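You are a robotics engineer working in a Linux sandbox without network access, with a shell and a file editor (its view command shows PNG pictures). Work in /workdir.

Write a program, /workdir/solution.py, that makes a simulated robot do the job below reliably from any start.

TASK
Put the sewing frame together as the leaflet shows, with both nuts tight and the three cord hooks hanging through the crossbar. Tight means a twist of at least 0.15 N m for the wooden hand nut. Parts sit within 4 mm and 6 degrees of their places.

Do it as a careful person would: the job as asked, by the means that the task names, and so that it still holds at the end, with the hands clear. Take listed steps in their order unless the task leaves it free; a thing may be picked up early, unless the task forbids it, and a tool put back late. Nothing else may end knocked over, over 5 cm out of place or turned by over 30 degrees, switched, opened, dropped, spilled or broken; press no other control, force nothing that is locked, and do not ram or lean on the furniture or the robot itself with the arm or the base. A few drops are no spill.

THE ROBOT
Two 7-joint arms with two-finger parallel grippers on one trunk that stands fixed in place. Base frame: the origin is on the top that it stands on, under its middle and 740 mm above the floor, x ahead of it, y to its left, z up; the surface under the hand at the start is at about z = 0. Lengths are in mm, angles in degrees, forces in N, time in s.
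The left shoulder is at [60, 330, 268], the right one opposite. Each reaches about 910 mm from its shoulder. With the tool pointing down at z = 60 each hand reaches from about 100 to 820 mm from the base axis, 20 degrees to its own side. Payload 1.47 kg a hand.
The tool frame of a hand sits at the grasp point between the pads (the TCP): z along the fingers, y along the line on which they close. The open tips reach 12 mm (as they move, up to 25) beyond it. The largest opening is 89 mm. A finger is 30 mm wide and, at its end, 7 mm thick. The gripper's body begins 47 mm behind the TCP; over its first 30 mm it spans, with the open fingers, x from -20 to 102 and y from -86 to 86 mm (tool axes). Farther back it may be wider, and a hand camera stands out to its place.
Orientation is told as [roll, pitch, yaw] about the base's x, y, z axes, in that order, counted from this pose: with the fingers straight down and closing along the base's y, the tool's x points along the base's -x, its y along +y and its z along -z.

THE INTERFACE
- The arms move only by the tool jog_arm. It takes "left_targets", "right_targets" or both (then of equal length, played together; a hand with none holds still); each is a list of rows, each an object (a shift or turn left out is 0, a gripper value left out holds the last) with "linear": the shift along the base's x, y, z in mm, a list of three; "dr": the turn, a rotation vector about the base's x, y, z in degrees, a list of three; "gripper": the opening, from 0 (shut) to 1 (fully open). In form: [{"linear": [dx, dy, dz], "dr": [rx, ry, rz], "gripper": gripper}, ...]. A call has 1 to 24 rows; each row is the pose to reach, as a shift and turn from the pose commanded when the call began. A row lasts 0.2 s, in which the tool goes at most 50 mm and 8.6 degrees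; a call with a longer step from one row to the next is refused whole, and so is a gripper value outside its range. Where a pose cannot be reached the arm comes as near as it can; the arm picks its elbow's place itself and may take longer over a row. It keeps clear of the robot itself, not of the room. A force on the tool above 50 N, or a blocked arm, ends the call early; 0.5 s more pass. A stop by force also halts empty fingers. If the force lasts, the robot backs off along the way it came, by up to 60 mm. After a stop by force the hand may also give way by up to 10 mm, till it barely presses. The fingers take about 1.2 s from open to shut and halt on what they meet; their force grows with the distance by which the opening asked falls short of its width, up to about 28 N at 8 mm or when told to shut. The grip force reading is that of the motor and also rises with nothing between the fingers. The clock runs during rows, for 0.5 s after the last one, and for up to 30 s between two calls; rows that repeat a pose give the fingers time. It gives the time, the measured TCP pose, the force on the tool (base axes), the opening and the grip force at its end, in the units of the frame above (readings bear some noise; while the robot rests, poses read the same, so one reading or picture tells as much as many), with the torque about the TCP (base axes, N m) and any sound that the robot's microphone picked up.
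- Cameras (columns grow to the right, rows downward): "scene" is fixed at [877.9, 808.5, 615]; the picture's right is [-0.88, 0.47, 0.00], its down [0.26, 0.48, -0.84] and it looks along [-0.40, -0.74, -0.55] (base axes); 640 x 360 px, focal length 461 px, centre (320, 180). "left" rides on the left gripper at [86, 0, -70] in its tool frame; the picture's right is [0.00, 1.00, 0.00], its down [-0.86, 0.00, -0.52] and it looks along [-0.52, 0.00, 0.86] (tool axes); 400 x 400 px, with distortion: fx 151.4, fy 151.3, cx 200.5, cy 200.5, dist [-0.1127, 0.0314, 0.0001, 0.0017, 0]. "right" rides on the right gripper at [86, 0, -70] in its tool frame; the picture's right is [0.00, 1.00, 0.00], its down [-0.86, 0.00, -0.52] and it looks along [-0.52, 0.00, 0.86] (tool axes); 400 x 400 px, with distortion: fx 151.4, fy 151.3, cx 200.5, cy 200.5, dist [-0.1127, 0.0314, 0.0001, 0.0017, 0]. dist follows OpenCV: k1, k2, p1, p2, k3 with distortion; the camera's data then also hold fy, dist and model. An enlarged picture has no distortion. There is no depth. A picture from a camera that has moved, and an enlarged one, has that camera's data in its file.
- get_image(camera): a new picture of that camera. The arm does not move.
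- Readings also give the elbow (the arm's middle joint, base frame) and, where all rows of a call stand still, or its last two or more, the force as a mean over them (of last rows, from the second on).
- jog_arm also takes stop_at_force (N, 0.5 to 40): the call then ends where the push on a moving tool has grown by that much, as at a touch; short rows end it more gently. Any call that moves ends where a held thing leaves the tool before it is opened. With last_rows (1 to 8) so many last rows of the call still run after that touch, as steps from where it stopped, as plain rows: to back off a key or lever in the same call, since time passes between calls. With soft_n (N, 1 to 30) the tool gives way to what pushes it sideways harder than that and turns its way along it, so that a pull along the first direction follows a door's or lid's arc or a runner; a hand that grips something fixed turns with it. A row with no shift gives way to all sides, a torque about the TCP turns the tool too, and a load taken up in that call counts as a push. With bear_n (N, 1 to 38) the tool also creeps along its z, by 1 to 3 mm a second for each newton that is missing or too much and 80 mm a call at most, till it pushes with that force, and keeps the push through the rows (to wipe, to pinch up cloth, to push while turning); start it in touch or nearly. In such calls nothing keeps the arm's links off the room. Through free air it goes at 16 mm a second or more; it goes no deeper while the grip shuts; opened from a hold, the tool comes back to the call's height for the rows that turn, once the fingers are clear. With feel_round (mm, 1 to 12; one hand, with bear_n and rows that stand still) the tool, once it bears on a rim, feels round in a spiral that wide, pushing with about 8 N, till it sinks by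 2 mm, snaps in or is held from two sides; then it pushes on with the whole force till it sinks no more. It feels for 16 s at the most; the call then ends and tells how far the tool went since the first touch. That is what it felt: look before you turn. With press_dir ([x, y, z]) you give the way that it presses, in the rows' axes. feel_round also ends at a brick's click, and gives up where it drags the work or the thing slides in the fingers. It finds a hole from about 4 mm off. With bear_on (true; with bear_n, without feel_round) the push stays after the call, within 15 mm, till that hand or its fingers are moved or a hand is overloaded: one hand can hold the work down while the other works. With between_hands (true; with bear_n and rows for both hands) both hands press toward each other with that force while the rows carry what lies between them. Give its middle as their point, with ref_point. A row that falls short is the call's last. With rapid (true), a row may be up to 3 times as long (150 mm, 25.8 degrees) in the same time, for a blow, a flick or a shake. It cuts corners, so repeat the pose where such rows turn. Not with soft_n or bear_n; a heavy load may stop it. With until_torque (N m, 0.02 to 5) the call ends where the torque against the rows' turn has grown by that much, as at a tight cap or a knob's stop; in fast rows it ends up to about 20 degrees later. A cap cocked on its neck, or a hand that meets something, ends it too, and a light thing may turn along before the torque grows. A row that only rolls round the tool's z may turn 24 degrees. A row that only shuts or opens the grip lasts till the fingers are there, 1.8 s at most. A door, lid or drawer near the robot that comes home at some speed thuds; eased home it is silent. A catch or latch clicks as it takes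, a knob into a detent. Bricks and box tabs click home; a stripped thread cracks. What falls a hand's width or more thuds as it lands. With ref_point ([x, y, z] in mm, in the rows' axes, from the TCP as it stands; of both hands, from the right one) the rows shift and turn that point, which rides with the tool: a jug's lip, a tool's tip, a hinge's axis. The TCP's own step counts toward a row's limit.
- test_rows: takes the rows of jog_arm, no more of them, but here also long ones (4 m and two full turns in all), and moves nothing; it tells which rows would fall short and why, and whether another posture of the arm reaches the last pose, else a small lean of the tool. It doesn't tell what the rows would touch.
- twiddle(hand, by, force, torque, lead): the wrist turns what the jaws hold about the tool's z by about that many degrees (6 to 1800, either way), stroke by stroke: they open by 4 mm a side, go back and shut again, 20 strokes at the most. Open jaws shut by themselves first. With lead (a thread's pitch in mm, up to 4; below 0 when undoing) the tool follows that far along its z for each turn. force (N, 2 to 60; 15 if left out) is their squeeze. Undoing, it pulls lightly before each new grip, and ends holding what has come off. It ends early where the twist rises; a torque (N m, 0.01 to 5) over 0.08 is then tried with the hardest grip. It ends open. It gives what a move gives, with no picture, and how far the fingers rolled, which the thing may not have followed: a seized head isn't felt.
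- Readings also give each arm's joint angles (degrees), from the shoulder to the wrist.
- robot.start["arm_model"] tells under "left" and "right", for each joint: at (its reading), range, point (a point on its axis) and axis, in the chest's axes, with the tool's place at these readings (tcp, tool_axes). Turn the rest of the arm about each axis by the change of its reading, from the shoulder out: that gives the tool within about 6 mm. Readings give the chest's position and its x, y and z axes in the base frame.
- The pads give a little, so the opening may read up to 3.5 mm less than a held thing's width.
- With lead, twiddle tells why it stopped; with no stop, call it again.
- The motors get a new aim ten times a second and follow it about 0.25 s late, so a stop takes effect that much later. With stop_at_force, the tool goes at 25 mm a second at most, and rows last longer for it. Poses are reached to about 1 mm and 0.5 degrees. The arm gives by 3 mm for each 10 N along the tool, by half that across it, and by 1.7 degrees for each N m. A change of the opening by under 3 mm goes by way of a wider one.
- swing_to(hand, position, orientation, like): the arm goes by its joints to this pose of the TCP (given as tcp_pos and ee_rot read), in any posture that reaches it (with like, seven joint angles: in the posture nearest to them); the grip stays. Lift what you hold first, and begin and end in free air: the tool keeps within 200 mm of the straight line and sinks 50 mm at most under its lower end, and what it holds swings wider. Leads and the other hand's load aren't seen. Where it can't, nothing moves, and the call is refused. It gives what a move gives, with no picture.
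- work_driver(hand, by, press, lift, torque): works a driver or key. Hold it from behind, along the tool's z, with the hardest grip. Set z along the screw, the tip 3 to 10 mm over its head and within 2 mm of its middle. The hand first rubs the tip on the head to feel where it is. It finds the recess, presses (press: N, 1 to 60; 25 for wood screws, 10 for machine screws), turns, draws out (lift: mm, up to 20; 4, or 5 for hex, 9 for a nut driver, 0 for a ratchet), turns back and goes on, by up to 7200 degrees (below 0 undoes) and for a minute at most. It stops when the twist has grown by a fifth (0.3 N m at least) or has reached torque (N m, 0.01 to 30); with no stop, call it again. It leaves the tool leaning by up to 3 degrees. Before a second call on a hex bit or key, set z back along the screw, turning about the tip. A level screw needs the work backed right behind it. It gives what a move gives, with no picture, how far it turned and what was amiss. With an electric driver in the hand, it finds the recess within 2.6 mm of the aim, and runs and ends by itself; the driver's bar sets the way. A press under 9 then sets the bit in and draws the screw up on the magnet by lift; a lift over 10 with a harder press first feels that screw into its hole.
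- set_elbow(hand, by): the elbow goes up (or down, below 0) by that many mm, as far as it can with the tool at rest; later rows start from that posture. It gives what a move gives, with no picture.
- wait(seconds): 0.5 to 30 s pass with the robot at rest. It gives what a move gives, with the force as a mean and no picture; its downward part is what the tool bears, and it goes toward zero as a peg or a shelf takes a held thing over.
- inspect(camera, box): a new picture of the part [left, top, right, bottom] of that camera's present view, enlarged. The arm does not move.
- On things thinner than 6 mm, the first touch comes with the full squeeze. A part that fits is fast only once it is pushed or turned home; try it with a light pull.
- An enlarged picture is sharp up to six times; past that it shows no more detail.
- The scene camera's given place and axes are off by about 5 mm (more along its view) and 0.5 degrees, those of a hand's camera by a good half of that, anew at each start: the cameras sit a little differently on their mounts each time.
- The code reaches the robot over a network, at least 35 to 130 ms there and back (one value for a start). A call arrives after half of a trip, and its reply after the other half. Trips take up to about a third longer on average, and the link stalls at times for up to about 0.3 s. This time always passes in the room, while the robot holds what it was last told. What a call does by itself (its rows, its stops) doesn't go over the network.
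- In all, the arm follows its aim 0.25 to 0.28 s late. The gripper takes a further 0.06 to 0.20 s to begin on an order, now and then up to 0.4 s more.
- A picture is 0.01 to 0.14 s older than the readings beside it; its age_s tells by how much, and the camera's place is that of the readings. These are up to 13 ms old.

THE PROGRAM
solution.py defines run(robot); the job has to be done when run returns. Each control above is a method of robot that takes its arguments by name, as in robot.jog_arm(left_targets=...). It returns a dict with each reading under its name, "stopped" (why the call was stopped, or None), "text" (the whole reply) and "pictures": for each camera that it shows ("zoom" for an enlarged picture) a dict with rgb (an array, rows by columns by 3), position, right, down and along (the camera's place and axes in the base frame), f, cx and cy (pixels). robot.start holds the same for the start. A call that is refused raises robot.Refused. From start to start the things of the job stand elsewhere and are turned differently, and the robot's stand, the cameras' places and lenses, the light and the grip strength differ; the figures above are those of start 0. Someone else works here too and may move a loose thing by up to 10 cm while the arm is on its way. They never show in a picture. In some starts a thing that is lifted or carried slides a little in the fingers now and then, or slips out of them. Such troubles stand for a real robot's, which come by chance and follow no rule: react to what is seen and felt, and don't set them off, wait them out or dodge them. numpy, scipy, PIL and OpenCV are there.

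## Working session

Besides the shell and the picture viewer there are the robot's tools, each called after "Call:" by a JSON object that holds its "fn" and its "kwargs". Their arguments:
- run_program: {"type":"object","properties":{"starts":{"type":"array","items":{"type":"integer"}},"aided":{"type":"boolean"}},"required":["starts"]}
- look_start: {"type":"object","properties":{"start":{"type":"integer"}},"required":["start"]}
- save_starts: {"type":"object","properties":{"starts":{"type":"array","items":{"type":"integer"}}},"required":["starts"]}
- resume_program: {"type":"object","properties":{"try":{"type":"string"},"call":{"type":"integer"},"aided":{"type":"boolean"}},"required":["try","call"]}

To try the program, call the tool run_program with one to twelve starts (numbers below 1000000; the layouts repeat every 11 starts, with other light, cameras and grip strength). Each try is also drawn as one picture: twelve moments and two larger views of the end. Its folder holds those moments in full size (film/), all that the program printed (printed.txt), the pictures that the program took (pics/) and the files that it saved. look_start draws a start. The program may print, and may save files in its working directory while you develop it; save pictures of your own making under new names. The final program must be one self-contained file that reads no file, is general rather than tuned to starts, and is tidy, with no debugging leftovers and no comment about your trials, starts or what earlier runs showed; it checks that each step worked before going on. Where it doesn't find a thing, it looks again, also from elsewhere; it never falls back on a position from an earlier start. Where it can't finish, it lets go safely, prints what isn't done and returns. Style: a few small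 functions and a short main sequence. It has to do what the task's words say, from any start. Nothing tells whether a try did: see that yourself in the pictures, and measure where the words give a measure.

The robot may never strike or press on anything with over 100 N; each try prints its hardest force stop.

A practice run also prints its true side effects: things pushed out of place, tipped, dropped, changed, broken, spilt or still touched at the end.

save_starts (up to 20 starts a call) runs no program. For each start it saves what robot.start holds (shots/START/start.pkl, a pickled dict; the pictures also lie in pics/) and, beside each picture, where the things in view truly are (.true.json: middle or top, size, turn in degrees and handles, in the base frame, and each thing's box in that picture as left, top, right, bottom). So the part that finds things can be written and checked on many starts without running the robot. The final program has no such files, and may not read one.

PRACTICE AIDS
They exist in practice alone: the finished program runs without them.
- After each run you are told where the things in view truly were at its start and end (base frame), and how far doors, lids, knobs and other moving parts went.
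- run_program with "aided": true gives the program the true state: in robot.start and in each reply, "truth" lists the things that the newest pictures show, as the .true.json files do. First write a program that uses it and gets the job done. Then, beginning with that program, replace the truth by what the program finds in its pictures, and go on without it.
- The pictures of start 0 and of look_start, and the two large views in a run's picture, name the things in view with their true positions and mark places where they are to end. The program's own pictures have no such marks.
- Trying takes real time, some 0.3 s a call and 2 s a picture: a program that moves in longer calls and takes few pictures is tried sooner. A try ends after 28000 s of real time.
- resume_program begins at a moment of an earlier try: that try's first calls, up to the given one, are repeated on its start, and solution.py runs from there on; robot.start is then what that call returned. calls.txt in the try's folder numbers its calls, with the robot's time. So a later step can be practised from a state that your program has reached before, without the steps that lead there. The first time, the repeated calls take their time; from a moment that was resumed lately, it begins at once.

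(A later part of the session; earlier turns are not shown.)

```bash
cd /workdir/dev; cat p3_job.py
```

```text
# ---------------------------------------------------------------- the bench

@dataclass(eq=False)
class Part:
    kind: Kind
    pose: np.ndarray
    seated: bool = False
    lost: bool = False
    home: np.ndarray = None     # where it may be set down again, once it has been picked up

    def corners(self):
        return box(self.kind.size)

    def filling(self):
        size = np.array(self.kind.size)
        ticks = [np.linspace(low, low + 1, int(length / 15) + 2) for low, length in zip((-0.5, -0.5, 0), size)]
        return np.array(list(product(*ticks))) * size

    def heights(self, points, margin):
        """The height of its top under each point, or 0."""
        corners = placed(self.pose, self.corners())
        flat = pose(self.pose[:3, 3], yaw_of(self.pose))
        outline, local = placed(inv(flat), corners)[:, :2], placed(inv(flat), points)[..., :2]
        over = np.all((local > outline.min(axis=0) - margin) & (local < outline.max(axis=0) + margin), axis=-1)
        return over * corners[:, 2].max()


COUNTS = {BED: 1, BAR: 1, RACK: 1, STAND: 1, STRIP: 1, COLLAR: 2, NUT: 2}


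def detect(view, kind, z, centre, half, guesses=()):
    """Scores and poses of what looks like a kind of part near a point, the surest first."""
    cell = 2.5 if kind is BED else 1.5 if half > 60 else 1.0
    around = rim(rectangle(kind.size[0] + 24, kind.size[1] + 24), BOARD_TOP - z, gap=10)[:, :3]
    turns = np.linspace(-1, 1, 7) * 300 / norm(kind.size[:2]) if kind.period else [0]
    nearby = [pose((x, y, 0), turn) for x, y, turn in product((-cell, 0, cell), (-cell, 0, cell), turns)]
    swept = [T for score, T in sweep(view, kind, z, centre, half, cell) if score > kind.least]
    found = []
    for T in [T for T in [*guesses, *swept] if has_tint(view, kind, T)][:8]:
        T = best_of([view], kind.edges, T @ np.array(nearby), 0.8)
        T = refine([view], kind.edges, T, (5, 5, 0, 0, 0, 5 if kind.period else 0), (1.5, 0.7, 0.4))
        red, green, _ = view.sample(view.project(placed(T, around))).T
        unseen = 1 - view.shows(placed(T, kind.top[:, :3])).mean()
        if agreement([view], kind.edges, T) > 0.55:
            found.append((match([view], kind.edges, [T], 0.4)[0] + 0.2 * np.mean(green > red) - 0.25 * unseen, T))
    return sorted(found, key=lambda f: -f[0])


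class Bench:
    """The two hands and what is known of the things before them."""

    def __init__(self, robot):
        self.hands = [Hand(robot, side) for side in ("left", "right")]
        self.parts, self.active = [], None

    def of(self, kind, seated=None):
        return [p for p in self.parts if kind in (p.kind, p.kind.stands) and seated in (None, p.seated)]

    def other(self, hand):
        return self.hands[hand is self.hands[0]]

    @property
    def bed(self):
        return self.of(BED)[0]

    def lift_needed(self, hand, T, margin, opening=None, ignoring=None):
        """How far a hand at pose T would have to rise to stand above everything near it."""
        points = placed(T, hand.outline(opening))
        tops = [p.heights(points, margin) for p in self.parts if p not in (hand.part, ignoring) and not p.lost]
        return (np.max([*tops, np.zeros(len(points))], axis=0) - points[:, 2]).max()

    def travel(self, hand, goal, opening=None):
        """Take a hand to a pose, over everything on the way."""
        self.use(hand)
        start = hand.aim
        step = step_to(start, goal)
        step[5] += 360 * round((180 + wrapped(yaw_of(goal) - 180) - hand.yaw() - step[5]) / 360)
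        count = int(max(norm(step[:2]) / 25, abs(step[5]) / 7)) + 1
        way = [nudged(start, step * i / count) for i in range(count)] + [goal]
        if count > 1:
            gap = 35 if hand.part else 15
            floor = 50 + gap - min(placed(T, hand.outline())[:, 2].min() - T[2, 3] for T in (start, goal))
            z = np.array([max(T[2, 3] + max(self.lift_needed(hand, T, 20, FULL_OPENING) + gap, 0), floor) for T in way])
            apart = abs(np.subtract.outer(range(count + 1), range(count + 1)))
            way = [raised(T, top - T[2, 3]) for T, top in zip(way, (z - 20 * np.maximum(apart - 1, 0)).max(axis=1))]
        hand.go(*way, goal, pace=35, opening=opening)

    def hover(self, hand, goal, opening=None):
        """Take a hand to a pose, or as far above it as it takes to stay clear."""
        self.travel(hand, raised(goal, max(self.lift_needed(hand, goal, 15, FULL_OPENING) + 12, 0)), opening)

    def use(self, hand):
        """Only one hand at a time is over the work."""
        if self.active is not hand:
            self.park()
            self.active = hand

    def park(self):
        hand = self.active
        if hand:
            self.travel(hand, tool_pose((390, 400 * hand.sign, 340), 180))
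            hand.swing(hand.pose()[:3, 3])
            self.active = None

    def get_ready(self):
        for hand in self.hands:
            hand.rise(360)
        for hand in sorted(self.hands, key=lambda h: -h.sign * h.aim[1, 3]):
            hand.swing((420, 330 * hand.sign, 360))

    def is_vacant(self, part, T):
        """Whether a part could stand at pose T, on the open bench and without being inside another."""
        spine = placed(T, [(0, y * part.kind.size[1], 0) for y in (-0.3, 0, 0.3)])
        others = [p for p in self.parts if p is not part and not p.lost and p.kind.holds is not part.kind
                  and all(hand.part is not p for hand in self.hands)]
        free = part.seated or part.kind is BED or all((p.heights(spine, 5) < spine[:, 2] + 10).all() for p in others)
        return free and (T[0, 3] > NEAREST or not part.kind.stands)

    def survey(self):
        """Find every part, looking from further places while some are missing."""
        for x, y, z in [(420, 330, 360), (470, 190, 340), (400, 230, 330), (500, 400, 300)]:
            views = []
            for hand in self.hands:
                hand.go(tool_pose((x, y * hand.sign, z), 180))
                for centre in [(450, hand.sign * 110, 20), (450, hand.sign * 370, 20)]:
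                    view = hand.look(placed(pose(centre), box((340, 400, 0))), 0)
                    views.append((hand, view, centre))
            for kind in COUNTS:
                self.enlist(kind, views)
            missing = [kind.name for kind, count in COUNTS.items() if len(self.of(kind)) < count]
            if not missing:
                return
        raise Trouble("not found: " + ", ".join(missing))

    def enlist(self, kind, views):
        """Enter the parts of a kind that the views show and that enlarged pictures bear out."""
        count = COUNTS[kind]
        if len(self.of(kind)) == count:
            return
        found = [(*f, hand) for hand, view, centre in views for f in detect(view, kind, kind.rest, centre, 250)]
        for _, T, hand in sorted(found, key=lambda f: -f[0])[:2 * count + 4]:
            part = Part(kind, T)
            if len(self.of(kind)) < count and self.is_vacant(part, T) and self.sight(hand, part, 20):
                base = pose(part.pose[:3, 3], wrapped(yaw_of(part.pose), 180))
                contents = [Part(kind.holds, base @ pose((0, y, kind.holds.rest - kind.rest))) for y in kind.holes]
                if sum(self.sight(hand, content, 10) for content in contents) >= len(contents) / 2:
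                    self.parts += [part, *contents]

    def look(self, hand, part, points, margin):
        """An enlarged picture of points on a part, with what is known to stand in the way."""
        view = hand.look(points, margin)
        for holder in self.hands:
            if holder.part:
                holder.part.pose = holder.pose() @ holder.grasp
        view.solids = [solid for each in self.hands for solid in each.solids()]
        view.solids += [(p.pose, core) for p in self.parts if p is not part and not p.lost for core in p.kind.solid]
        view.own = part.kind.solid if part.kind.hidden and not part.lost else []
        for other in self.parts:
            if part.lost and not other.lost and max(part.kind.size) > 100:
                view.blot(other.kind.edges, other.pose)
        return view

    def sight(self, hand, part, within):
        """Look for a part near where it was; tells whether it was seen, and notes its pose."""
        kind, T = part.kind, part.pose
        view = self.look(hand, part, placed(T, part.corners()), within + 5)
        found = [F for score, F in detect(view, kind, T[2, 3], T[:3, 3], within + norm(kind.size[:2]) / 2 + 8, [T])
                 if score > kind.sure and norm(F[:2, 3] - T[:2, 3]) < 1.5 * within and self.is_vacant(part, F)]
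        if not found:
            return False
        F = found[0] @ pose(yaw=kind.period * round(wrapped(yaw_of(T) - yaw_of(found[0])) / kind.period)
                            if kind.period else yaw_of(T) - yaw_of(found[0]))
        self.note(part, F)
        return True

    def note(self, part, T):
        """Enter a part's new pose; what is built on the bed goes along with it."""
        for other in self.parts:
            if part.kind is BED and other.seated:
                other.pose = T @ inv(part.pose) @ other.pose
        part.pose, part.lost = T, False

    def locate(self, hand, part, yaw=180.0, height=70.0):
        """Measure a part's pose from above it, searching for it if it is not where it was."""
        for _ in range(3):
            if not part.lost:
                self.hover(hand, tool_pose(placed(part.pose, UP * (part.kind.size[2] + height)), yaw))
                if self.sight(hand, part, 15):
                    return
            self.search(hand, part)
        raise Trouble(f"the {part.kind.name} cannot be made out")

    def guesses(self, view, part, centre, half):
        """How a lost part may stand or lie on the table, the board or the bed, the likeliest first."""
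        standing, found = part.kind.stands or part.kind, []
        for kind in [standing, *[kind for kind in LYING if kind.stands is standing]]:
            for z in [kind.rest] if kind is BED else {kind.rest, 0, BOARD_TOP, BOARD_TOP + BED_TOP}:
                found += [(score, Part(kind, T)) for score, T in detect(view, kind, z, centre, half)
                          if self.is_vacant(Part(kind, T), T) and (z < BED_TOP or self.bed.heights(T[:3, 3], 40))]
        return [guess for _, guess in sorted(found, key=lambda f: -f[0])]

    def search(self, hand, part):
        """Find a part that was moved or dropped, looking from further places if need be."""
        last, part.lost = part.pose[:2, 3], True
        area = box((384, 384, 0) if part.kind is BED else (240, 240, 0))
        for aside in [(0, 0), (60, -70), (-30, 70), (0, -220), (0, 220)]:
            centre, tried = np.r_[last + aside, BOARD_TOP], []
            self.hover(hand, tool_pose(hand.within_reach(centre + UP * 270), 180))
            view = self.look(hand, part, area + centre, 40)
            for guess in self.guesses(view, part, centre, 200):
                if len(tried) < 4 and all(norm(guess.pose[:2, 3] - spot) > 25 for spot in tried):
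                    tried.append(guess.pose[:2, 3])
                    if self.pin_down(hand, part, guess):
                        return
        raise Trouble(f"the {part.kind.name} is nowhere to be seen")

    def pin_down(self, hand, part, guess):
        """Look at a guess closely from three sides; tells whether the lost part is there, and notes how it rests."""
        views, middle = [], placed(guess.pose, UP * guess.kind.size[2])
        for yaw in (110, 180, 250):
            self.hover(hand, tool_pose(hand.within_reach(middle + UP * 110), yaw))
            views.append(self.look(hand, part, placed(guess.pose, guess.corners()), 30))
        others = self.guesses(views[1], part, middle, max(guess.kind.size[:2]) / 2 + 30)
        fits = [fit for each in [guess, *others[:5]] for fit in self.fits(views, each.kind, each.pose)]
        if fits:
            _, part.kind, T = max(fits, key=lambda fit: fit[0])
            self.note(part, T)
        return bool(fits)

    def fits(self, views, kind, guess):
        """Scores and poses near a guess that the views bear out; a level one is preferred."""
        level = refine(views, kind.edges, guess, (5, 5, 0, 0, 0, 5 if kind.period else 0))
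        for bonus, T in [(1, level)] if kind is BED else [(0.04, level), (0, settle(views, kind, guess))]:
            score = match(views, kind.edges, [T], 0.4)[0] + bonus
            if score > max(kind.sure, 0.4) and has_tint(views[0], kind, T) and self.is_vacant(Part(kind, T), T):
                yield score, kind, T

    def calibrate(self, hand):
        """Find the camera's error on its mount from views of the bed taken from three sides."""
        for _ in range(3):
            self.locate(hand, self.bed, height=170)
            views, row = [], placed(self.bed.pose, (ROW_X, 0, BED_TOP))
            for yaw, height in [(90, 150), (180, 80), (270, 150), (180, 260)]:
                self.hover(hand, tool_pose(row + UP * height, yaw))
                views.append(hand.look(placed(self.bed.pose, self.bed.corners())))
                hand.carriers.append(inv(hand.reading()) @ views[-1].told)
            T = fit_mount(views, hand.mount, self.bed.pose)
            if min(agreement([view], BED.top, T) for view in views) > 0.8:
                self.bed.pose = T
                return
            hand.mount[:] = 0
        raise Trouble(f"the {hand.side} camera could not be calibrated")


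def fit_mount(views, mount, bed):
    """Set `mount` so that all views agree on one pose of the bed, and give that pose."""
    def errors(values):
        mount[:] = values[:6]
        T = nudged(bed, np.r_[values[6:8], 0, 0, 0, values[8]])
        return np.concatenate([misses(view, T, t) for view, t in zip(views, traces)] + [mount / [4, 4, 4, .5, .5, .5]])

    shifts = [pose((x, y, 0)) @ bed for x, y in product(np.arange(-15, 16, 1.5), repeat=2)]
    starts = [refine([view], BED.top, best_of([view], BED.top, shifts), (9, 9, 9, 1, 1, 2)) for view in views]
    traces = [trace(view, BED.top, T, 0.6) for view, T in zip(views, starts)]
    values = optimize.least_squares(errors, np.r_[mount, 0, 0, 0], loss="soft_l1", f_scale=0.3).x
    errors(values)
    return nudged(bed, np.r_[values[6:8], 0, 0, 0, values[8]])


# ---------------------------------------------------------------- picking up

@dataclass
class Grip:
    height: float           # of the tool's origin over the part's underside
    width: float
    turns: tuple            # of the hand against the part
    shifts: tuple = (0,)    # along the part, where its middle is crowded
    sunk: float = 0.0       # how deep the part sits in its holder
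    lean: float = 0.0

    def pose(self, shift, turn):
        """The hand's pose in the part's frame."""
        return pose((0, shift, 0), roll=self.lean) @ tool_pose(UP * self.height, turn)


GRIPS = {STRIP: Grip(36, 12, (90, 270), (0, -25, 25, -48, 48)),
         POST: Grip(190, 12, (195, 165, 225, 135, 15), sunk=TENON),
< truncated lines 290-394 >
...12))
        corners = placed(giver.pose() @ giver.grasp, part.corners())
        views = [bench.look(hand, part, corners, 20) for hand in (taker, giver)]
        part.pose = refine(views, part.kind.edges, part.pose, (2, 2, 2, 1.5, 1.5, 1.5)) @ frame
        taker.go(part.pose @ on_part @ back)
        if not close_on(taker, part, part.pose @ on_part, width):
            raise Trouble(f"the {part.kind.name} could not be taken over")
        part.kind, part.home, bench.active = part.kind.stands, bench.bed.pose @ pose((-45, 0, BED_TOP)), taker
        giver.let_go()
    finally:
        for hand in (bench.other(bench.active), bench.active):
            hand.go(hand.aim @ back, tool_pose((420, 330 * hand.sign, 450), 180))


def fit_held(views, kind, tool, grasp, slides):
    """The pose of a held part. It may have slid along the fingers, tipped between the pads or swivelled."""
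    edges, pads = np.vstack([kind.edges, *kind.hidden]), tool @ pose((0, 0, 18))
    held = inv(pads) @ tool @ grasp
    degree = np.degrees(1 / norm(placed(held, box(kind.size)), axis=1).max())       # moves the far end by 1 mm
    leans = product(np.arange(-12, 12.1, 0.75), (-1.5, 0, 1.5)) if kind.hidden else [(0, 0)]
    poses = [pads @ pose(pitch=a * degree, roll=b * degree) @ pose((x, 0, z)) @ held
             for (a, b), x, z in product(leans, (-1.5, 0, 1.5), slides)]
    fits = []
    for T in (tool @ grasp, best_of(views, edges, poses, 0.7)):
        slid = abs((inv(tool) @ T)[2, 3] - grasp[2, 3]) > 1.5
        spread = (1, 0.5, float(slid), 0.15, 1.7 * degree if kind.hidden else 0.3, 0.3 if kind.period else 0)
        T = refine(views, edges, T, spread, (1.2, 0.7, 0.4), tool)
        fits.append((match(views, edges, [T], 0.4)[0] - 0.05 * slid, T))
    return max(fits, key=lambda fit: fit[0])[1]


def swivelled(views, kind, tool, T):
    """Pose T, turned about the part's axis if its tenon or its bent wire plainly shows a turn."""
    edges = np.vstack([kind.edges, *kind.hidden])
    fits = [refine(views, edges, T @ pose(yaw=turn), (1, 0.5, 0, 0.3, 1, 3), (1.0, 0.5, 0.4), tool)
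            for turn in range(-42, 46, 6)]
    return max([T, *fits], key=lambda F: match(views, edges[edges[:, 2] < 17], [F], 0.25)[0] - 0.1 * (F is not T))


def measure_grasp(bench, hand, slides):
    """See how the held part sits in the fingers."""
    part, T = hand.part, hand.pose() @ hand.grasp
    views = [bench.look(hand, part, placed(T, points), 18) for points in part.kind.details or [part.corners()]]
    part.pose = fit_held(views, part.kind, hand.pose(), hand.grasp, slides)
    if part.kind.hidden:
        part.pose = swivelled(views, part.kind, hand.pose(), part.pose)
    hand.grasp = inv(hand.pose()) @ part.pose


# ---------------------------------------------------------------- putting in place

@dataclass
class Place:
    kind: Kind
    y: float                # along the bed's row of holes
    z: float                # of the part's underside, over the bed's underside
    depth: float            # how far the part goes down once it has entered
    part: Part = None       # what has been put there ...
    seat: np.ndarray = None     # ... and the pose at which it is to sit
    done: bool = False


POST_FOOT = BED_TOP - TENON
COLLAR_SEAT = POST_FOOT + SHOULDER
BAR_SEAT = COLLAR_SEAT + COLLAR_HEIGHT
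NUT_SEAT = BAR_SEAT + BAR_HEIGHT
POST_TOP = POST_FOOT + POST_LENGTH
THREAD = 9.5            # a nut meets the thread this far above its seat
SNUG_TORQUE = 0.32      # N m: twice what the leaflet asks, yet less than would turn the bed


def leaflet_steps():
    pair = (POST_Y, -POST_Y)
    return [Place(STRIP, 0, BED_TOP - GROOVE_DEPTH, GROOVE_DEPTH),
            *[Place(POST, y, POST_FOOT, TENON) for y in pair],
            *[Place(COLLAR, y, COLLAR_SEAT, POST_TOP - COLLAR_SEAT) for y in pair],
            Place(BAR, 0, BAR_SEAT, POST_TOP - BAR_SEAT),
            *[Place(NUT, y, NUT_SEAT, POST_TOP - NUT_SEAT) for y in pair[::-1]],
            *[Place(HOOK, y, NUT_SEAT - HOOK_DROP, HOOK_DROP) for y in (-SLOT_Y, 0, SLOT_Y)]]


def planned(bench, place):
    return bench.bed.pose @ pose((ROW_X, place.y, place.z))


def held_at(hand, T):
    """The hand's pose that has the held part at pose T, or at a turn of it that is as good."""
    kind = hand.part.kind
    period = {POST: 90, HOOK: 360, COLLAR: 30}.get(kind, kind.period)
    poses = [T @ pose(yaw=turn) @ inv(hand.grasp) for turn in np.arange(0, 360, period)]
    return min(poses, key=lambda P: abs(wrapped(yaw_of(P) - 180)) + 0.2 * abs(wrapped(yaw_of(P) - yaw_of(hand.aim))))


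def height_over(hand, goal):
    """How far the highest corner of the held part's underside is above its goal."""
    return placed(hand.pose() @ hand.grasp, hand.part.corners()[::2])[:, 2].max() - goal[2, 3]


def hold_over(bench, hand, spot, landmark):
    """Hold the part at a point of the bed's frame, and see from there where a landmark is."""
    for _ in range(3):
        bench.hover(hand, held_at(hand, bench.bed.pose @ pose(spot)))
        if bench.sight(hand, landmark, 8):
            return
        bench.locate(hand, bench.bed, yaw_of(hand.aim), 200)
    raise Trouble(f"the {landmark.kind.name} cannot be made out")


def feel_slide(bench, hand, place):
    """Touch the bed with the held part, to feel how far it has slid along the fingers."""
    spot = np.array([-15, 0.8 * place.y, BED_TOP])
    hold_over(bench, hand, spot + UP * 40, bench.bed)
    if not hand.press(-UP * 70, 4, 4):
        raise Trouble("the bed cannot be felt")
    slide = height_over(hand, bench.bed.pose @ pose(spot)) - 0.2
    if abs(slide) > 1.5:
        hand.grasp = pose(UP * slide) @ hand.grasp
    hand.press(UP * 20, 15, 4)


def post_tip(bench, hand, y):
    """Where the tip of a seated upright is; it leans a little in its hole."""
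    upright = bench.bed.pose @ pose((ROW_X, y, POST_FOOT))
    post = min(bench.of(POST), key=lambda p: norm(p.pose[:3, 3] - upright[:3, 3]))
    view = bench.look(hand, post, placed(upright, [UP * SHOULDER, UP * POST_LENGTH]), 16)
    leans = [upright @ pose(pitch=a, roll=b) for a, b in product(np.linspace(-1.2, 1.2, 13), repeat=2)]
    T = refine([view], POST_TIP, best_of([view], POST_TIP, leans, 0.4), (0, 0, 0, 1, 1, 0), (0.8, 0.5, 0.4))
    return placed(T if agreement([view], POST_TIP, T) > 0.5 else upright, UP * POST_LENGTH)


def measure_place(bench, hand, place):
    """Bring the held part near its place, long parts over the plain board, and measure both afresh."""
    kind, bar, felt = place.kind, bench.of(BAR)[0], place.kind in (STRIP, POST)
    if felt:
        feel_slide(bench, hand, place)
    x, z = {STRIP: (62, 25), POST: (66, 20), BAR: (60, 25), HOOK: (62, 30)}.get(kind, (0, 45))
    hold_over(bench, hand, (ROW_X + x, place.y, place.z + place.depth + z), bar if kind is HOOK else bench.bed)
    measure_grasp(bench, hand, [0] if felt else np.arange(-8, 10.1))
    goal = planned(bench, place)
    if kind in (COLLAR, NUT):
        goal[:2, 3] = post_tip(bench, hand, place.y)[:2]
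    if kind is HOOK:
        slot = placed(bar.pose, (0, place.y * np.sign(bar.pose[:3, 1] @ goal[:3, 1]), 0))
        goal = pose((*slot[:2], goal[2, 3]), yaw_of(goal) + wrapped(yaw_of(bar.pose) - yaw_of(goal), 180))
    return goal


def sink(hand, goal, depth):
    """Press the held part down, harder once it has entered; tells whether it came to rest on its goal."""
    if hand.press(-UP * 9, 4, 1.2) and height_over(hand, goal) > depth - 1.5:
        return False
    for force in (5, 8, 11):
        if not hand.press(-UP * (height_over(hand, goal) + 12), force, 2.5):
            return False
        if height_over(hand, goal) < 1.5:
            break
    return height_over(hand, goal) < (2 if hand.part.kind is STRIP else 4)


def insert(bench, hand, goal, depth):
    """Lower the held part, which enters `depth` above its goal, aiming a little aside after each miss."""
    bench.travel(hand, held_at(hand, raised(goal, depth + 16)))
    hand.steer(hand.grasp[:3, 3], goal[:3, 3] + UP * (depth + 16), 1.0)
    if hand.press(-UP * 12, 5, 3):
        return False
    for aside in [(0, 0), (0, 0), *polygon(1.3, 6)[[3, 0, 2, 5, 4, 1]], *polygon(2.25, 12)[1::2]]:
        hand.steer(hand.grasp[:3, 3], goal[:3, 3] + (*aside, depth + 4), 0.5)
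        if sink(hand, goal, depth):
            return True
        hand.press(UP * (depth + 4 - height_over(hand, goal)), 15, 4)
    return False


def fetch(bench, place):
    """Pick up a part for a place, a dropped one before any other."""
    goal = planned(bench, place)
    part = min(bench.of(place.kind, seated=False), key=lambda p: (p.home is None, norm(p.pose[:2, 3] - goal[:2, 3])))
    if part.lost:
        bench.search(choose_hand(bench, part, goal), part)
    pick(bench, choose_hand(bench, part, goal), part)


def put(bench, place):
    """Fetch a part for a place, unless one is in hand, and put it there."""
    if not bench.active.part:
        fetch(bench, place)
    if bench.active.part.kind.stands:
        hand_over(bench, bench.active)
    hand, part = bench.active, bench.active.part
    place.seat, short = measure_place(bench, hand, place), THREAD * (place.kind is NUT)
    try:
        if not insert(bench, hand, raised(place.seat, short), place.depth - short):
            raise Trouble(f"the {place.kind.name} does not go into its place")
        hand.let_go()
    finally:
        if not hand.part:       # a part that slips out here may well fall into its place
            place.part, part.pose, part.seated, part.lost = part, raised(place.seat, short), True, False


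def put_back(bench, hand):
    """Set the held part down again."""
    part, sunk = hand.part, GRIPS[hand.part.kind].sunk
    if not (sunk and insert(bench, hand, part.home, sunk)):
        bench.travel(hand, held_at(hand, raised(part.home, sunk + 25)))
        hand.press(-UP * 90, 5)
    hand.let_go()
    part.pose = part.home
    hand.shift(UP * 55)


def turn_back(hand, point, yaw):
    """With open fingers, stand upright at a point over the nut and turn by whole flats to near this yaw."""
    hand.aim, now = hand.pose(), hand.yaw()
    hand.go(*[tool_pose(point, turn) for turn in np.linspace(now, yaw + wrapped(now - yaw, 60), 4)])


def snug(hand):
    """Turn the nut on slowly, so that the loose bed stays put; tells whether the twist came up."""
    hand.set_fingers(0)
    rows = [{"dr": [0, 0, -0.75 * (i + 1)]} for i in range(24)]
    tight = False
    for _ in range(2):
        growth = max(SNUG_TORQUE - hand["torque"][2], 0.05)
        tight = tight or "torque" in str(hand.call("jog_arm", **{f"{hand.side}_targets": rows}, until_torque=growth))
    hand.let_go()
    return tight


def tighten(hand, place):
    """Run the nut down its thread, half a turn at a time, until it drags; then twist it; tells if it is tight."""
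    height = place.part.pose[2, 3] - place.seat[2, 3]
    for stroke in range(24):
        point = placed(place.seat, UP * (GRIPS[NUT].height + max(height - stroke * PITCH / 2, 0)))
        turn_back(hand, point, 255)
        if hand.call("twiddle", hand=hand.side, by=180, lead=PITCH, torque=0.05):
            turn_back(hand, point, 200)
            if snug(hand):
                turn_back(hand, point, 180)
                return True
    return False


def seen_at(bench, hand, place):
    """The pose of a part that was put in its place, where it may have stuck on the way; None if it is gone."""
    kind, seat = place.kind, place.seat
    views = [bench.look(hand, place.part, placed(seat, place.part.corners()), 20)]
    turns = np.arange(0, 60, 4) if kind is NUT else [0]
    slopes = np.degrees([-2, 0, 2]) / kind.size[1] if kind in (STRIP, BAR) else [0]     # with one end right down
    fits = []
    for doubt, heights in [(0, [0]), (0.1, np.arange(3, place.depth + 3))]:
        T = best_of(views, kind.edges, [seat @ pose(UP * z, turn, roll=slope * z)
                                        for z, turn, slope in product(heights, turns, slopes)])
        T = refine(views, kind.edges, T, (2, 2, 0.3, 1, 1, 3 if kind.period else 0))
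        fits.append((match(views, kind.edges, [T], 0.4)[0] - doubt, T))
    score, T = max(fits, key=lambda fit: fit[0])
    return T if score > 0.35 else None


def is_home(bench, hand, place):
    """Whether a part sits right down in its place, seen from other sides if need be. Only a nut may stand higher."""
    part = place.part
    hand.shift(UP * 55)
    for yaw in (180, 215, 145) if part.kind in (STRIP, BAR) else (None, 215, 145):      # a slope shows from the side
        if yaw:
            bench.hover(hand, tool_pose(placed(place.seat, (30, 0, part.kind.size[2] + 70)), yaw))
        T = seen_at(bench, hand, place)
        if T is not None and T[2, 3] - place.seat[2, 3] < 2.5:
            part.pose = place.seat
            return True
    part.pose, part.lost = (place.seat, True) if T is None else (T, False)
    if part.lost or part.kind is not NUT:
        part.seated, place.part = False, None
        raise Trouble(f"the {part.kind.name} does not sit in its place")
    return False


def assemble(bench, place):
    """One step of the leaflet, from where an earlier attempt has left it."""
    if not place.part:
        put(bench, place)
    elif place.kind is NUT:
        is_home(bench, bench.active, place)
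        on_part, opening = ranked_grips(bench, bench.active, place.part)[0]
        bench.travel(bench.active, place.part.pose @ on_part, opening)
    tight = place.kind is not NUT or tighten(bench.active, place)
    place.done = is_home(bench, bench.active, place) and tight
    if not place.done:
        raise Trouble("the hand nut does not draw tight")


def carry_out(bench, place):
    """Do a step, trying again after a mishap, and every other time with a fresh grip where that is safe."""
    for attempt in range(7):
        hand = bench.active
        try:
            if attempt:
                hand.rise(hand.aim[2, 3] + 30)
            if hand.part and attempt % 2 == 0 and not GRIPS[hand.part.kind].sunk:
                put_back(bench, hand)
            return assemble(bench, place)
        except Trouble as trouble:
            print(f"Trying again: {trouble}.")
    raise Trouble(f"the {place.kind.name} could not be put in its place")


def withdraw(bench):
    """Set down whatever is still held and take the hand off the work."""
    with suppress(Trouble):
        if bench.active and bench.active.part:
            put_back(bench, bench.active)
    with suppress(Trouble):
        bench.park()


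def run(robot):
    bench, places = Bench(robot), leaflet_steps()
    try:
        bench.get_ready()
        bench.survey()
        for hand in bench.hands[::-1]:
            bench.calibrate(hand)
        for place in places:
            carry_out(bench, place)
    except Trouble as trouble:
        print(f"Giving up: {trouble}. Not done:", ", ".join(place.kind.name for place in places if not place.done))
    withdraw(bench)
```

```bash
cd /workdir/dev; sed -n 286,398p p3_job.py
```

```text
GRIPS = {STRIP: Grip(36, 12, (90, 270), (0, -25, 25, -48, 48)),
         POST: Grip(190, 12, (195, 165, 225, 135, 15), sunk=TENON),
         COLLAR: Grip(26.5, 36, (180, 150, 210, 120, 240, 90, 270)),
         BAR: Grip(25, 26, (90, 270), (0, -25, 25)),
         NUT: Grip(28, 34, (0, 60, 120, 180, 240, 300)),
         HOOK: Grip(76, 20, (101, 259), sunk=HOOK_DROP),
         LYING_STRIP: Grip(27, 22, (90, 270), (-60, 60)),
         LYING_POST: Grip(27, 19, (90, 270), (-10, -35, 10)),
         **{kind: Grip(28, 4.5, (90, 270), (1.7,), lean=9) for kind in LYING_HOOKS}}
MEETING = (450, 0, 380)     # where one hand passes a part to the other


def choose_hand(bench, part, goal):
    """The hand nearer to a part, unless only the other can also reach its place."""
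    def strain(hand):
        placer = bench.other(hand) if part.kind.stands else hand
        here, there = hand.reach(placed(part.pose, UP * (part.kind.size[2] + 70))), placer.reach((*goal[:2, 3], 300))
        return 20 * max(here - ARM_SPAN, there - ARM_SPAN, 0) + here + placer.reach(goal[:3, 3]) / 2
    return min(bench.hands, key=strain)


def ranked_grips(bench, hand, part):
    """Poses of the hand against a part and openings to come down with, those with the most room first."""
    grip = GRIPS[part.kind]

    def cost(choice):
        on_part, opening = choice
        T = part.pose @ on_part
        crowding = sum(bench.lift_needed(hand, T, margin, opening, part) > 0 for margin in (1, 3, 6, 10, 16))
        twist = abs(wrapped(yaw_of(T) - 180 - 5 * hand.sign))
        return 100 * crowding + twist + 10 * max(twist - 125, 0) + 3 * abs(on_part[1, 3]) - 15 * opening
    choices = [(grip.pose(shift, turn), grip.width + spare)
               for shift, turn, spare in product(grip.shifts, grip.turns, (18, 10))]
    choices = [(P, opening) for P, opening in choices if bench.lift_needed(hand, part.pose @ P, 2, opening, part) < 25]
    if not choices:
        raise Trouble(f"there is no room to grip the {part.kind.name}")
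    return sorted(choices, key=cost)


def close_on(hand, part, T, width):
    """Feel the way to pose T and shut the fingers on a part of this width; tells whether it is held."""
    opening = hand["width"]
    if hand.press(T[:3, 3] - hand.pose()[:3, 3], 6, 4):
        return False
    hand.steer((0, 0, 0), T[:3, 3], 0.6)
    hand.set_fingers(0)
    if abs(hand["width"] - width) > 3.5:
        hand.set_fingers(opening)
        return False
    hand.part, hand.hold_width = part, hand["width"]
    hand.grasp = inv(hand.pose()) @ part.pose
    hand.grasp[1, 3] = (inv(T) @ part.pose)[1, 3]
    return True


def pick(bench, hand, part):
    """Grip a part from above, with another grip if the first one fails."""
    failures = 0
    for _ in range(5):
        bench.locate(hand, part, 180 if part.lost else yaw_of(part.pose @ ranked_grips(bench, hand, part)[0][0]))
        choices = ranked_grips(bench, hand, part)[:4]
        on_part, opening = choices[failures % len(choices)]
        before, T = part.pose, part.pose @ on_part
        over = placed(before, part.corners())[:, 2].max() + TIP - T[2, 3]
        bench.travel(hand, raised(T, max(over, bench.lift_needed(hand, T, 3, opening, part)) + 4), opening)
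        if bench.sight(hand, part, 10) and norm(step_to(before, part.pose)) < 4:
            if close_on(hand, part, part.pose @ on_part, GRIPS[part.kind].width):
                part.home = part.pose
                return draw_out(hand)
            failures += 1
            hand.shift(UP * 50)
    part.lost = True
    raise Trouble(f"the {part.kind.name} could not be gripped")


def draw_out(hand):
    """Lift the held part out of its stand or rack, easing it free where it catches."""
    start, sunk = hand.aim, GRIPS[hand.part.kind].sunk
    for aside in [(0, 0), (0, 0), (1, 0), (-1, 0), (0, 2), (0, -2)]:
        if not sunk or not hand.press(start[:3, 3] + (*aside, sunk + 7) - hand.aim[:3, 3], 8, 3):
            return
        hand.press(np.r_[start[:2, 3] - hand.aim[:2, 3], -3], 8)
    hand.press(start[:3, 3] - hand.aim[:3, 3], 8)
    hand.let_go()
    raise Trouble("the part is caught in its holder")


def plan_meeting(giver, taker):
    """The giver's yaw, the standing frame of its lying part in that part's own, and the taker's grip on it."""
    kind, plans = giver.part.kind, []
    grip = GRIPS[kind.stands]
    for yaw, spin, shift, turn in product((90, 180, 270), range(0, 360, kind.period), grip.shifts[:3], grip.turns):
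        frame, on_part = pose(yaw=spin) @ kind.frame, grip.pose(shift, turn)
        off = step_to(taker.slanted(MEETING, 180), giver.slanted(MEETING, yaw) @ giver.grasp @ frame @ on_part)
        plans.append((norm(off[3:]) - abs(off[0]) / 10, (yaw, frame, on_part)))
    return min(plans, key=lambda plan: plan[0])[1]


def hand_over(bench, giver):
    """Stand up a part that was picked up on its side: the other hand takes it, in the air, by its top."""
    part, taker = giver.part, bench.other(giver)
    yaw, frame, on_part = plan_meeting(giver, taker)
    width, back = GRIPS[part.kind.stands].width, pose(-UP * 70)
    bench.travel(giver, tool_pose(MEETING, yaw))
    giver.go(giver.slanted(MEETING, yaw))
    try:
        taker.go(giver.pose() @ giver.grasp @ frame @ on_part @ back, opening=max(30, width + 12))
        corners = placed(giver.pose() @ giver.grasp, part.corners())
        views = [bench.look(hand, part, corners, 20) for hand in (taker, giver)]
        part.pose = refine(views, part.kind.edges, part.pose, (2, 2, 2, 1.5, 1.5, 1.5)) @ frame
        taker.go(part.pose @ on_part @ back)
```

```bash
cd /workdir/dev; cat p9_log.py; cat p8_i.py; cat t26.py; cat ev.sh tr.sh; cat lv.py
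```

```text
# ======== development logging
import pickle, traceback, time as _time
_L = dict(views=[], fits=[], calls=[], notes=[])
_S = dict(t=0.0, n=0)
np.set_printoptions(precision=1, suppress=True, linewidth=220)
_out = open("trace.txt", "w")
def _p(*a):
    print(f"{_S['t']:6.1f} c{_S['n']} v{len(_L['views'])}", *a, file=_out, flush=True)
def _d(T):
    e = Rotation.from_matrix(T[:3, :3]).as_euler("xyz", degrees=True)
    return f"{T[:3, 3]} rpy{e}"
_DROPS = []
def _inject(robot, name, k):
    """_DROPS: [kind name, rows to go while held, (mode)]"""
    hand = _S['bench'].active if 'bench' in _S else None
    if not (name == 'jog_arm' and hand and hand.part and _DROPS and hand.part.kind.name == _DROPS[0][0] and not hand.part.kind.stands and hand.pose()[2, 2] < -.99): return None
    key = hand.side + '_targets'; rows = [dict(r) for r in k.get(key, [])]
    if not rows or 'linear' not in rows[0]: return None
    mode = _DROPS[0][2]
    if mode == 'carry':
        far = [i for i, r in enumerate(rows) if norm(r.get('linear', [0, 0])[:2]) > 10]
        if 'stop_at_force' in k or not far or norm(rows[-1]['linear'][:2]) < 50: return None
        at = int(_S['rng'].integers(max(far[0] - 1, 0), len(rows) - 1))
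    else:
        if mode == 'insert' and not _S.get('inserting'): return None
        at = _DROPS[0][1]; _DROPS[0][1] -= len(rows)
        if at >= len(rows): return None
    _DROPS.pop(0); opening = (hand['width'] + 12) / 89
    if 'stop_at_force' in k: robot.jog_arm(**{key: [{'gripper': opening}]})
    else:
        for r in rows[at:]: r['gripper'] = opening
        robot.jog_arm(**{key: rows[:at + 3]})
    r = robot.jog_arm(**{key: [{'gripper': 0.0}]}); r['stopped'] = 'INJECTED: left the tool'
    return r
class _Robot:
    def __init__(s, r): s._r = r; s.start = r.start; s.Refused = r.Refused
    def __getattr__(s, name):
        def f(**k):
            try: r = _inject(s._r, name, k) or getattr(s._r, name)(**k)
            except Exception as e:
                _p("REFUSED", name, str(e)[:300]); raise
            _S['n'] += 1; _S['t'] = r.get('time', _S['t']); _S['truth'] = _S['ltruth'] = r.get('truth')
            if name not in ('inspect', 'get_image', 'test_rows'):
                h = k.get('hand') or ('left' if 'left_targets' in k else 'right')
                _L['calls'].append((name, k, {a: b for a, b in r.items() if a != 'pictures'}))
                extra = {a: b for a, b in r.items() if not a.startswith(('left', 'right', 'chest', 'stopped in')) and a not in ('text', 'time', 'pictures', 'stopped', 'truth')}
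                if r.get('stopped') or set(extra) - {'fingers rolled', 'strokes'} or name not in ('jog_arm', 'swing_to', 'twiddle'):
                    _p('   .', name[:3], h[0], [b for a, b in k.items() if 'targets' not in a and a not in ('hand', 'like', 'orientation')], r[h + '_tcp_pos'], 'F', r[h + '_contact_force'], *(('T', r[h + '_torque'], 'w', r[h + '_width']) if name != 'jog_arm' else ()), '' if 'as much as was asked' in str(r.get('stopped')) else str(r.get('stopped'))[:200], extra or '')
            return r
        return f
def _wrap(owner, name, after=None, before=None):
    get = (lambda: globals()[name]) if owner is None else (lambda: getattr(owner, name))
    f = get()
    def g(*a, **k):
        if before: before(*a, **k)
        r = f(*a, **k)
        if after: after(r, *a, **k)
        return r
    if owner is None: globals()[name] = g
    else: setattr(owner, name, g)
def _view(v, hand, *a, **k):
    _L['views'].append(dict(meta={a: b for a, b in v.picture.items() if a != 'rgb'}, jpg=cv2.imencode('.jpg', v.picture['rgb'][..., ::-1], [1, 97])[1], tool=v.told @ inv(hand.carrier()), truth=_S.get('truth'),
        held=(hand.part.kind.name, hand.grasp.copy()) if hand.part else None, side=hand.side, mount=v.mount.copy(), t=_S['t'], solids=v.solids))
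_wrap(Hand, 'look', _view)
_wrap(Bench, '__init__', None, lambda b, r: _S.update(bench=b))
def _solids(v, *a): _L['views'][-1].update(solids=v.solids, own=v.own)
_wrap(Bench, 'look', _solids)
def _mark(*a, **k): _S['v0'] = len(_L['views'])
def _fit(tag, kind, T):
    _L['fits'].append((tag, kind, T.copy(), list(range(_S['v0'], len(_L['views'])))))
def _key(k): return f'L{LYING.index(k)}' if k.stands else k.name
def _truth(part, T):
    if part.kind.stands: return _truth(Part(part.kind.stands, T), T @ part.kind.frame)
    c = placed(T, UP * part.kind.size[2] / 2)
    t = [x for x in _S.get('truth') or [] if x['name'].endswith(part.kind.name)]
    if not t: return ''
    t = min(t, key=lambda x: norm(np.array(x['centre']) - c))
    return f"TRUE-est {np.array(t['centre']) - c} yaw {t['yaw'] - 90} tilt {t.get('tilt')}"
def _sight(r, b, hand, part, within, *a):
    _p('sight' if r else 'MISS', hand.side[0], part.kind.name, within, part.pose[:3, 3], round(yaw_of(part.pose), 1)); _fit('sight' if r else 'MISS', _key(part.kind), part.pose)
_wrap(Bench, 'sight', _sight, _mark)
_wrap(Bench, 'calibrate', lambda r, b, h: _p('mount', h.side, h.mount.round(2).tolist(), _d(b.bed.pose)))
def _fh(r, views, kind, *a): _S['score'] = match(views, np.vstack([kind.edges, *kind.hidden]), [r], 0.4)[0]
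_wrap(None, 'fit_held', _fh)
def _mg(r, b, h, *a, **k):
    d = step_to(_S['g0'], h.grasp)
    _p('grasp', h.part.kind.name, round(_S['score'], 2), 'moved', d, 'w', h['width'], 'yaw', round(yaw_of(h.part.pose), 1), _truth(h.part, h.part.pose)); _fit('grasp', h.part.kind.name, h.part.pose)
_wrap(None, 'measure_grasp', _mg, lambda b, h, *a, **k: (_mark(), _S.update(g0=h.grasp.copy())))
_wrap(None, 'feel_slide', lambda r, b, h, *a: _p('FELT' if abs(h.grasp[2, 3] - _S['g0'][2, 3]) > 0 else 'felt', round(h.grasp[2, 3] - _S['g0'][2, 3], 1)), lambda b, h, *a: _S.update(g0=h.grasp.copy()))
_wrap(None, 'sink', lambda r, h, g, *a: _p('lowered', r, round(height_over(h, g), 1), (h.pose() @ h.grasp)[:2, 3] - g[:2, 3], 'from', _S['from']), lambda h, g, *a: _S.update({'from': (h.pose() @ h.grasp)[:2, 3] - g[:2, 3]}))
_wrap(None, 'post_tip', lambda r, b, h, y: (_p('tip', y, 'lean', r - placed(b.bed.pose, (ROW_X, y, POST_TOP))), _fit('tip', 'tip', pose(r - UP * POST_LENGTH))), _mark)
def _seen(r, b, h, pl):
    T = pl.seat if r is None else r
    _p('seat', pl.kind.name, None if r is None else round(r[2, 3] - pl.seat[2, 3], 1), step_to(pl.seat, T), _truth(pl.part, T)); _fit('seat', pl.kind.name, T)
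_wrap(None, 'seen_at', _seen, _mark)
_wrap(None, 'assemble', None, lambda b, p: _p('====', p.kind.name, p.y))
_wrap(Bench, 'search', None, lambda b, h, p: _p('SEARCH', p.kind.name, _d(p.pose)))
_wrap(Bench, 'pin_down', lambda r, b, h, p, g: (_p('PIN', r, p.kind.name, 'L' * bool(g.kind.stands), _d(g.pose), '->', *(('L' * bool(p.kind.stands), _d(p.pose), _truth(p, p.pose)) if r else ())), _fit('pin', _key(p.kind if r else g.kind), p.pose if r else g.pose)), _mark)
def _co(r, h, p, T, w):
    if p.kind.stands or not r: _p('CLOSE', r, h.side, p.kind.name, 'w', h['width'], 'F', h['contact_force'], step_to(T, h.pose()))
def _co0(h, p, T, w):
    o = _S['bench'].other(h)
    if o.part is p:
        _S['truth'] = _S.get('ltruth'); G = o.pose() @ o.grasp
        F = min([G @ pose(yaw=k) @ p.kind.frame for k in range(0, 360, p.kind.period)], key=lambda F: norm(step_to(F, p.pose)))
        _p('MEET', o.side, round(yaw_of(o.pose())), 'refined by', step_to(F, p.pose), _truth(Part(p.kind.stands, p.pose), p.pose)); _S['v0'] = len(_L['views']) - 2; _fit('meet', p.kind.name, p.pose)
_wrap(None, 'close_on', _co, _co0)
_wrap(None, 'insert', None, lambda *a: _S.update(inserting=True))
_wrap(None, 'measure_place', None, lambda *a: _S.update(inserting=False))
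_wrap(None, 'fetch', None, lambda *a: _S.update(inserting=False))
_wrap(None, 'put_back', None, lambda b, h: _p('PUTBACK'))
_wrap(Trouble, '__init__', None, lambda s, *a: _p('TROUBLE', *a))
_run = run
def run(robot):
    t0 = _time.process_time(); _S['rng'] = np.random.default_rng(int(robot.start['pictures']['scene']['rgb'].sum()))
    try: _run(_Robot(robot))
    except Exception: _p(traceback.format_exc()); print(traceback.format_exc()[-100:])
    _p('end cpu', _time.process_time() - t0); print('end', _S['t'])
    pickle.dump(_L, open('log.pkl', 'wb'))

_co_ = carry_out
def carry_out(bench, place):
    rng = _S['rng']; _DROPS[:] = []
    if rng.random() < (0.25 if place.kind is HOOK else 0.6):
        _DROPS[:] = [[place.kind.name, int(rng.choice([0, 1, 2, 3, 4, 5, 7, 10, 14])), 'insert']]
    for attempt in range(4):
        hand = bench.active
        try:
            if attempt: hand.rise(hand.aim[2, 3] + 30)
            return assemble(bench, place)
        except Trouble as trouble:
            if 'nowhere' in str(trouble) or 'no room' in str(trouble): break
    raise Trouble('LABFAIL')
from lv import *
import glob,os
class B:
    def look(s,*a): return s.v
b=B()
def score(L,k,T,vs,shift=None):
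    kind=KINDS[k]; b.v=L.view(vs[0]); pl=[p for p in leaflet_steps() if p.kind is kind][0]
    seat=pose(T[:3,3],yaw_of(T)); pl.seat=seat; pl.part=Part(kind,seat)
    F=seen_at(b,None,pl)
    return None if F is None else (round(F[2,3]-seat[2,3],1), round(match([b.v],kind.edges,[F],.4)[0],2))
for run in (22,21,17):
  for d in sorted(glob.glob(f'/workdir/runs/{run:03d}_start*')):
    s=int(d.split('start')[1]); L=Log(run,s)
    print(run,s,[(k[:3],score(L,k,T,vs)) for t,k,T,vs in L.fits if t=='seat' and k in('fence strip','crossbar')])
#!/bin/sh
# ev.sh RUN START : the events after drops
sh tr.sh $1 $2 400 | grep -E "INJ|held thing left|TROUBLE|PIN True|CLOSE|MEET|MISS|seat|PUTBACK|lowered False|Error|leant|blocked" | sed 's/ *INJECTED.*/ INJ/; s/ c[0-9]* v/ v/; s/TRUE-est/T-e/; s/F \[[^]]*\]//; s/the commanded pose.*//' | awk '/INJ|held thing/{on=1} /lowered False/{f++; next} on{if(f)print "   F x"f; f=0; if($0~/slipped out/)next; print} /seat .* -?0\.[0-9] /{if(on&&!($0~/None/))on=0}' | cut -c1-${3:-150} | head -${4:-40}
#!/bin/sh
# tr.sh RUN START [width]
cut -c1-${3:-260} /workdir/runs/$(printf %03d $1)_start$2/trace.txt | sed 's/array//g; s/np.float64//g; s/  */ /g'
import sys,pickle,glob
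sys.path.insert(0,'/workdir/dev')
from sol import *
from an import sheet
np.set_printoptions(precision=2,suppress=True,linewidth=200)
KINDS={k.name:k for k in [*COUNTS,POST,HOOK]}; KINDS.update({f'L{i}':k for i,k in enumerate(LYING)})
class Log:
    def __init__(s,run,start):
        s.dir=f'/workdir/runs/{run:03d}_start{start}'; s.L=pickle.load(open(s.dir+'/log.pkl','rb')); s.fits=s.L['fits']; s.calls=s.L['calls']
    def view(s,i,mount=None):
        e=s.L['views'][i]; p=dict(e['meta']); p['rgb']=np.ascontiguousarray(cv2.imdecode(e['jpg'],1)[...,::-1])
        last=[x for x in s.L['views'] if x['side']==e['side']][-1]
        v=View(p,last['mount'].copy() if mount is None else mount); v.solids=e.get('solids',[]); v.tool=e['tool']; v.own=e.get('own',[]); v.truth=e.get('truth'); v.side=e['side']; v.index=i
        if 'held' in e: v.held=e['held']
        return v
    def show(s,idx,name='a',n=5,size=400,overlay=True):
        ims=[]
        for i in idx:
            v=s.view(i); im=v.picture['rgb'].copy(); tag=''
            for t,k,T,vs in s.fits:
                if i in vs and overlay:
                    tag=t+' '+k; v.own=KINDS[k].solid if k in('upright','cord hook') else []; im=draw(v,POST_TIP if k=='tip' else np.vstack([KINDS[k].edges,*(KINDS[k].hidden if t=='grasp' else [])]),T,im)
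            cv2.putText(im,f'{i} {tag}',(3,14),0,.5,(255,0,0),1,cv2.LINE_AA); ims.append(im)
        sheet(ims,n,name,size)
def draw(v,edges,T,im=None):
    im=v.picture['rgb'].copy() if im is None else im
    pts,f,a,seen=trace(v,edges,T,.4)
    for u,s in zip(v.project(placed(T,pts)),seen): cv2.circle(im,(int(u[0]*16),int(u[1]*16)),18,(0,0,255) if s else (255,0,255),-1,cv2.LINE_AA,4)
    return im
def D(T):
    e=Rotation.from_matrix(T[:3,:3]).as_euler('xyz',degrees=True); return f"{T[:3,3].round(1)} rpy{e.round(1)}"
def G(T): return D(T@np.diag([-1.,1,-1,1]))
if __name__=='__main__':
    a=sys.argv; Log(int(a[1]),int(a[2])).show([int(x) for x in a[3:]],n=min(5,len(a)-3))
```

```bash
cd /workdir/dev; for s in 8 1; do echo "--- $s"; sh ev.sh 27 $s 170 60; done
```

```text
--- 8
 117.3 v30 . jog l [] [492.4, 98.6, 122.6]  stopped in row 8 (left hand): the held thing left the tool; 
 139.8 v34 PIN True fence strip [536.9 172.5 12. ] rpy[ 0. 0. -0.3] -> [536.5 172.7 12. ] rpy[ 0. 0. -0.5] T-e [0.5 0.3 0. ] yaw 0.0 tilt 0
   F x4
 207.3 v40 seat fence strip -0.3 [-0.2 0. -0.3 -0. -0. 0. ] T-e [0.7 1.1 0.3] yaw 0.0 tilt 0
   F x6
 378.1 v59 . jog r [] [432.8, 39.9, 273.2]  INJ
 382.1 v60 seat collar -0.3 [-0.6 -0.3 -0.3 0. -0.1 -0. ] T-e [0.1 1.1 0.3] yaw -2.0 tilt 0
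 402.0 v65 . jog r [] [433.4, -185.8, 272.6]  INJ
 405.9 v66 seat collar -0.6 [ 0.8 0.7 -0.6 -0.1 -0.1 0. ] T-e [0.7 1.3 0.6] yaw 0.0 tilt 0
--- 1
 180.9 v40 . jog r [] [433.8, 37.7, 253.4]  INJ
   F x14
 346.0 v40 TROUBLE the upright does not go into its place
 371.2 v45 seat upright 0.0 [-0.1 0.1 0. -0. -0.1 0. ] T-e [-0.2 -0.5 -0. ] yaw 0.0 tilt 0
 405.9 v51 . jog r [5] [435.1, -187.0, 254.3]  INJ
 405.9 v51 TROUBLE the upright does not go into its place
   F x1
 438.7 v56 seat upright 0.0 [ 0. -0.2 0. -0.1 -0.1 0. ] T-e [-0.5 -0.3 -0. ] yaw 1.0 tilt 0
 494.0 v67 . jog r [5] [433.4, -185.2, 273.6]  INJ
 497.7 v68 seat collar -0.1 [ 0.7 0.2 -0.1 -0.1 -0.1 -0. ] T-e [-1.2 0.2 0.1] yaw 1.0 tilt 0
 521.0 v72 . jog r [] [433.3, -74.2, 271.9]  INJ
 528.7 v73 seat crossbar None [0. 0. 0. 0. 0. 0.] T-e [ 77.6 -0.2 -177.5] yaw 0.0 tilt 153
 531.2 v74 seat crossbar None [0. 0. 0. 0. 0. 0.] T-e [ 77.6 -0.2 -177.5] yaw 0.0 tilt 153
 534.6 v75 seat crossbar None [0. 0. 0. 0. 0. 0.] T-e [ 77.6 -0.2 -177.5] yaw 0.0 tilt 153
 534.6 v75 TROUBLE the crossbar does not sit in its place
 554.5 v79 PIN True crossbar [507.7 -79.4 0. ] rpy[ 0. 0. 179.9] -> [514.8 -73.7 18. ] rpy[ -0. 25.9 179.9] T-e [-0.7 -0.3 -0.3] yaw 0.0 tilt 153
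 554.5 v79 TROUBLE there is no room to grip the crossbar
 554.5 v79 TROUBLE LABFAIL
```

```bash
cd /workdir/dev; sh tr.sh 27 8 200 | tail -22; echo; sh tr.sh 27 1 200 | sed -n '/180.9/,/346.0/p' | head -12; cat /workdir/runs/027_start8/printed.txt
```

```text
 382.1 c207 v60 seat collar -0.3 [-0.6 -0.3 -0.3 0. -0.1 -0. ] TRUE-est [0.1 1.1 0.3] yaw -2.0 tilt 0
 382.1 c207 v60 ==== collar -112.0
 387.1 c209 v61 sight r collar 15 [ 512.6 -358.8 12. ] -0.0
 388.9 c211 v62 sight r collar 10 [ 512.1 -358.7 12. ] -0.0
 396.9 c216 v63 sight r frame bed 8 [397.8 -74.2 12. ] 0.0
 396.9 c217 v64 grasp collar 0.68 moved [0.3 0.1 0. 0. 0.3 0. ] w 35.8 yaw -0.1 TRUE-est [0.9 1. 0.1] yaw 0.0 tilt 0
 396.9 c218 v65 tip -112.0 lean [-0.3 0.2 -0. ]
 402.0 c219 v65 . jog r [] [433.4, -185.8, 272.6] F [0.4, -0.3, 0.2] INJECTED: left the tool 
 403.6 c220 v65 TROUBLE the collar slipped out of the fingers
 404.8 c221 v65 ==== collar -112.0
 405.9 c223 v66 seat collar -0.6 [ 0.8 0.7 -0.6 -0.1 -0.1 0. ] TRUE-est [0.7 1.3 0.6] yaw 0.0 tilt 0
 405.9 c223 v66 ==== crossbar 0
 410.6 c225 v67 sight r crossbar 15 [537.4 -74. 20. ] 0.0
 413.9 c227 v68 sight r crossbar 10 [537.5 -73.7 20. ] 0.0
 422.5 c232 v69 MISS r frame bed 8 [397.8 -74.2 12. ] 0.0
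 425.6 c234 v70 MISS r frame bed 15 [397.8 -74.2 12. ] 0.0
 425.6 c234 v70 SEARCH frame bed [397.8 -74.2 12. ] rpy[0. 0. 0.]
 447.9 c244 v75 TROUBLE the frame bed is nowhere to be seen
 447.9 c244 v75 TROUBLE LABFAIL
 447.9 c244 v75 PUTBACK
 457.2 c246 v75 . jog r [5] [538.2, -71.9, 44.5] F [-0.2, -0.7, -0.4] 
 465.8 c250 v75 end cpu 87.836462064

 180.9 c90 v40 . jog r [] [433.8, 37.7, 253.4] F [-0.7, 1.0, -0.6] INJECTED: left the tool 
 188.7 c95 v40 . jog r [5] [434.0, 38.2, 225.6] F [0.1, 0.7, 0.6] 
 190.0 c96 v40 . jog r [8] [434.1, 38.1, 225.6] F [-0.8, 1.0, -0.3] 
 191.4 c97 v40 . jog r [11] [434.2, 38.3, 225.5] F [-0.7, 0.4, 0.2] 
 191.4 c97 v40 lowered False 15.4 [-0.4 0.6] from [-0. -0.3]
 197.4 c100 v40 . jog r [5] [434.6, 38.4, 225.5] F [0.7, -0.1, 0.2] 
 198.8 c101 v40 . jog r [8] [434.4, 37.8, 225.6] F [0.8, 0.8, 0.9] 
 200.3 c102 v40 . jog r [11] [434.8, 37.9, 225.6] F [-0.4, 0.6, 0.6] 
 200.3 c102 v40 lowered False 15.5 [0.2 0.2] from [-0.4 -0.1]
 208.2 c107 v40 . jog r [5] [432.9, 38.6, 225.4] F [0.7, -0.5, 1.2] 
 209.6 c108 v40 . jog r [8] [433.6, 37.9, 225.1] F [-0.4, 0.9, 0.8] 
 211.1 c109 v40 . jog r [11] [433.9, 38.1, 225.0] F [-0.1, 0.3, 0.7] 
Giving up: LABFAIL. Not done: crossbar, hand nut, hand nut, cord hook, cord hook, cord hook
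end 465.8
```

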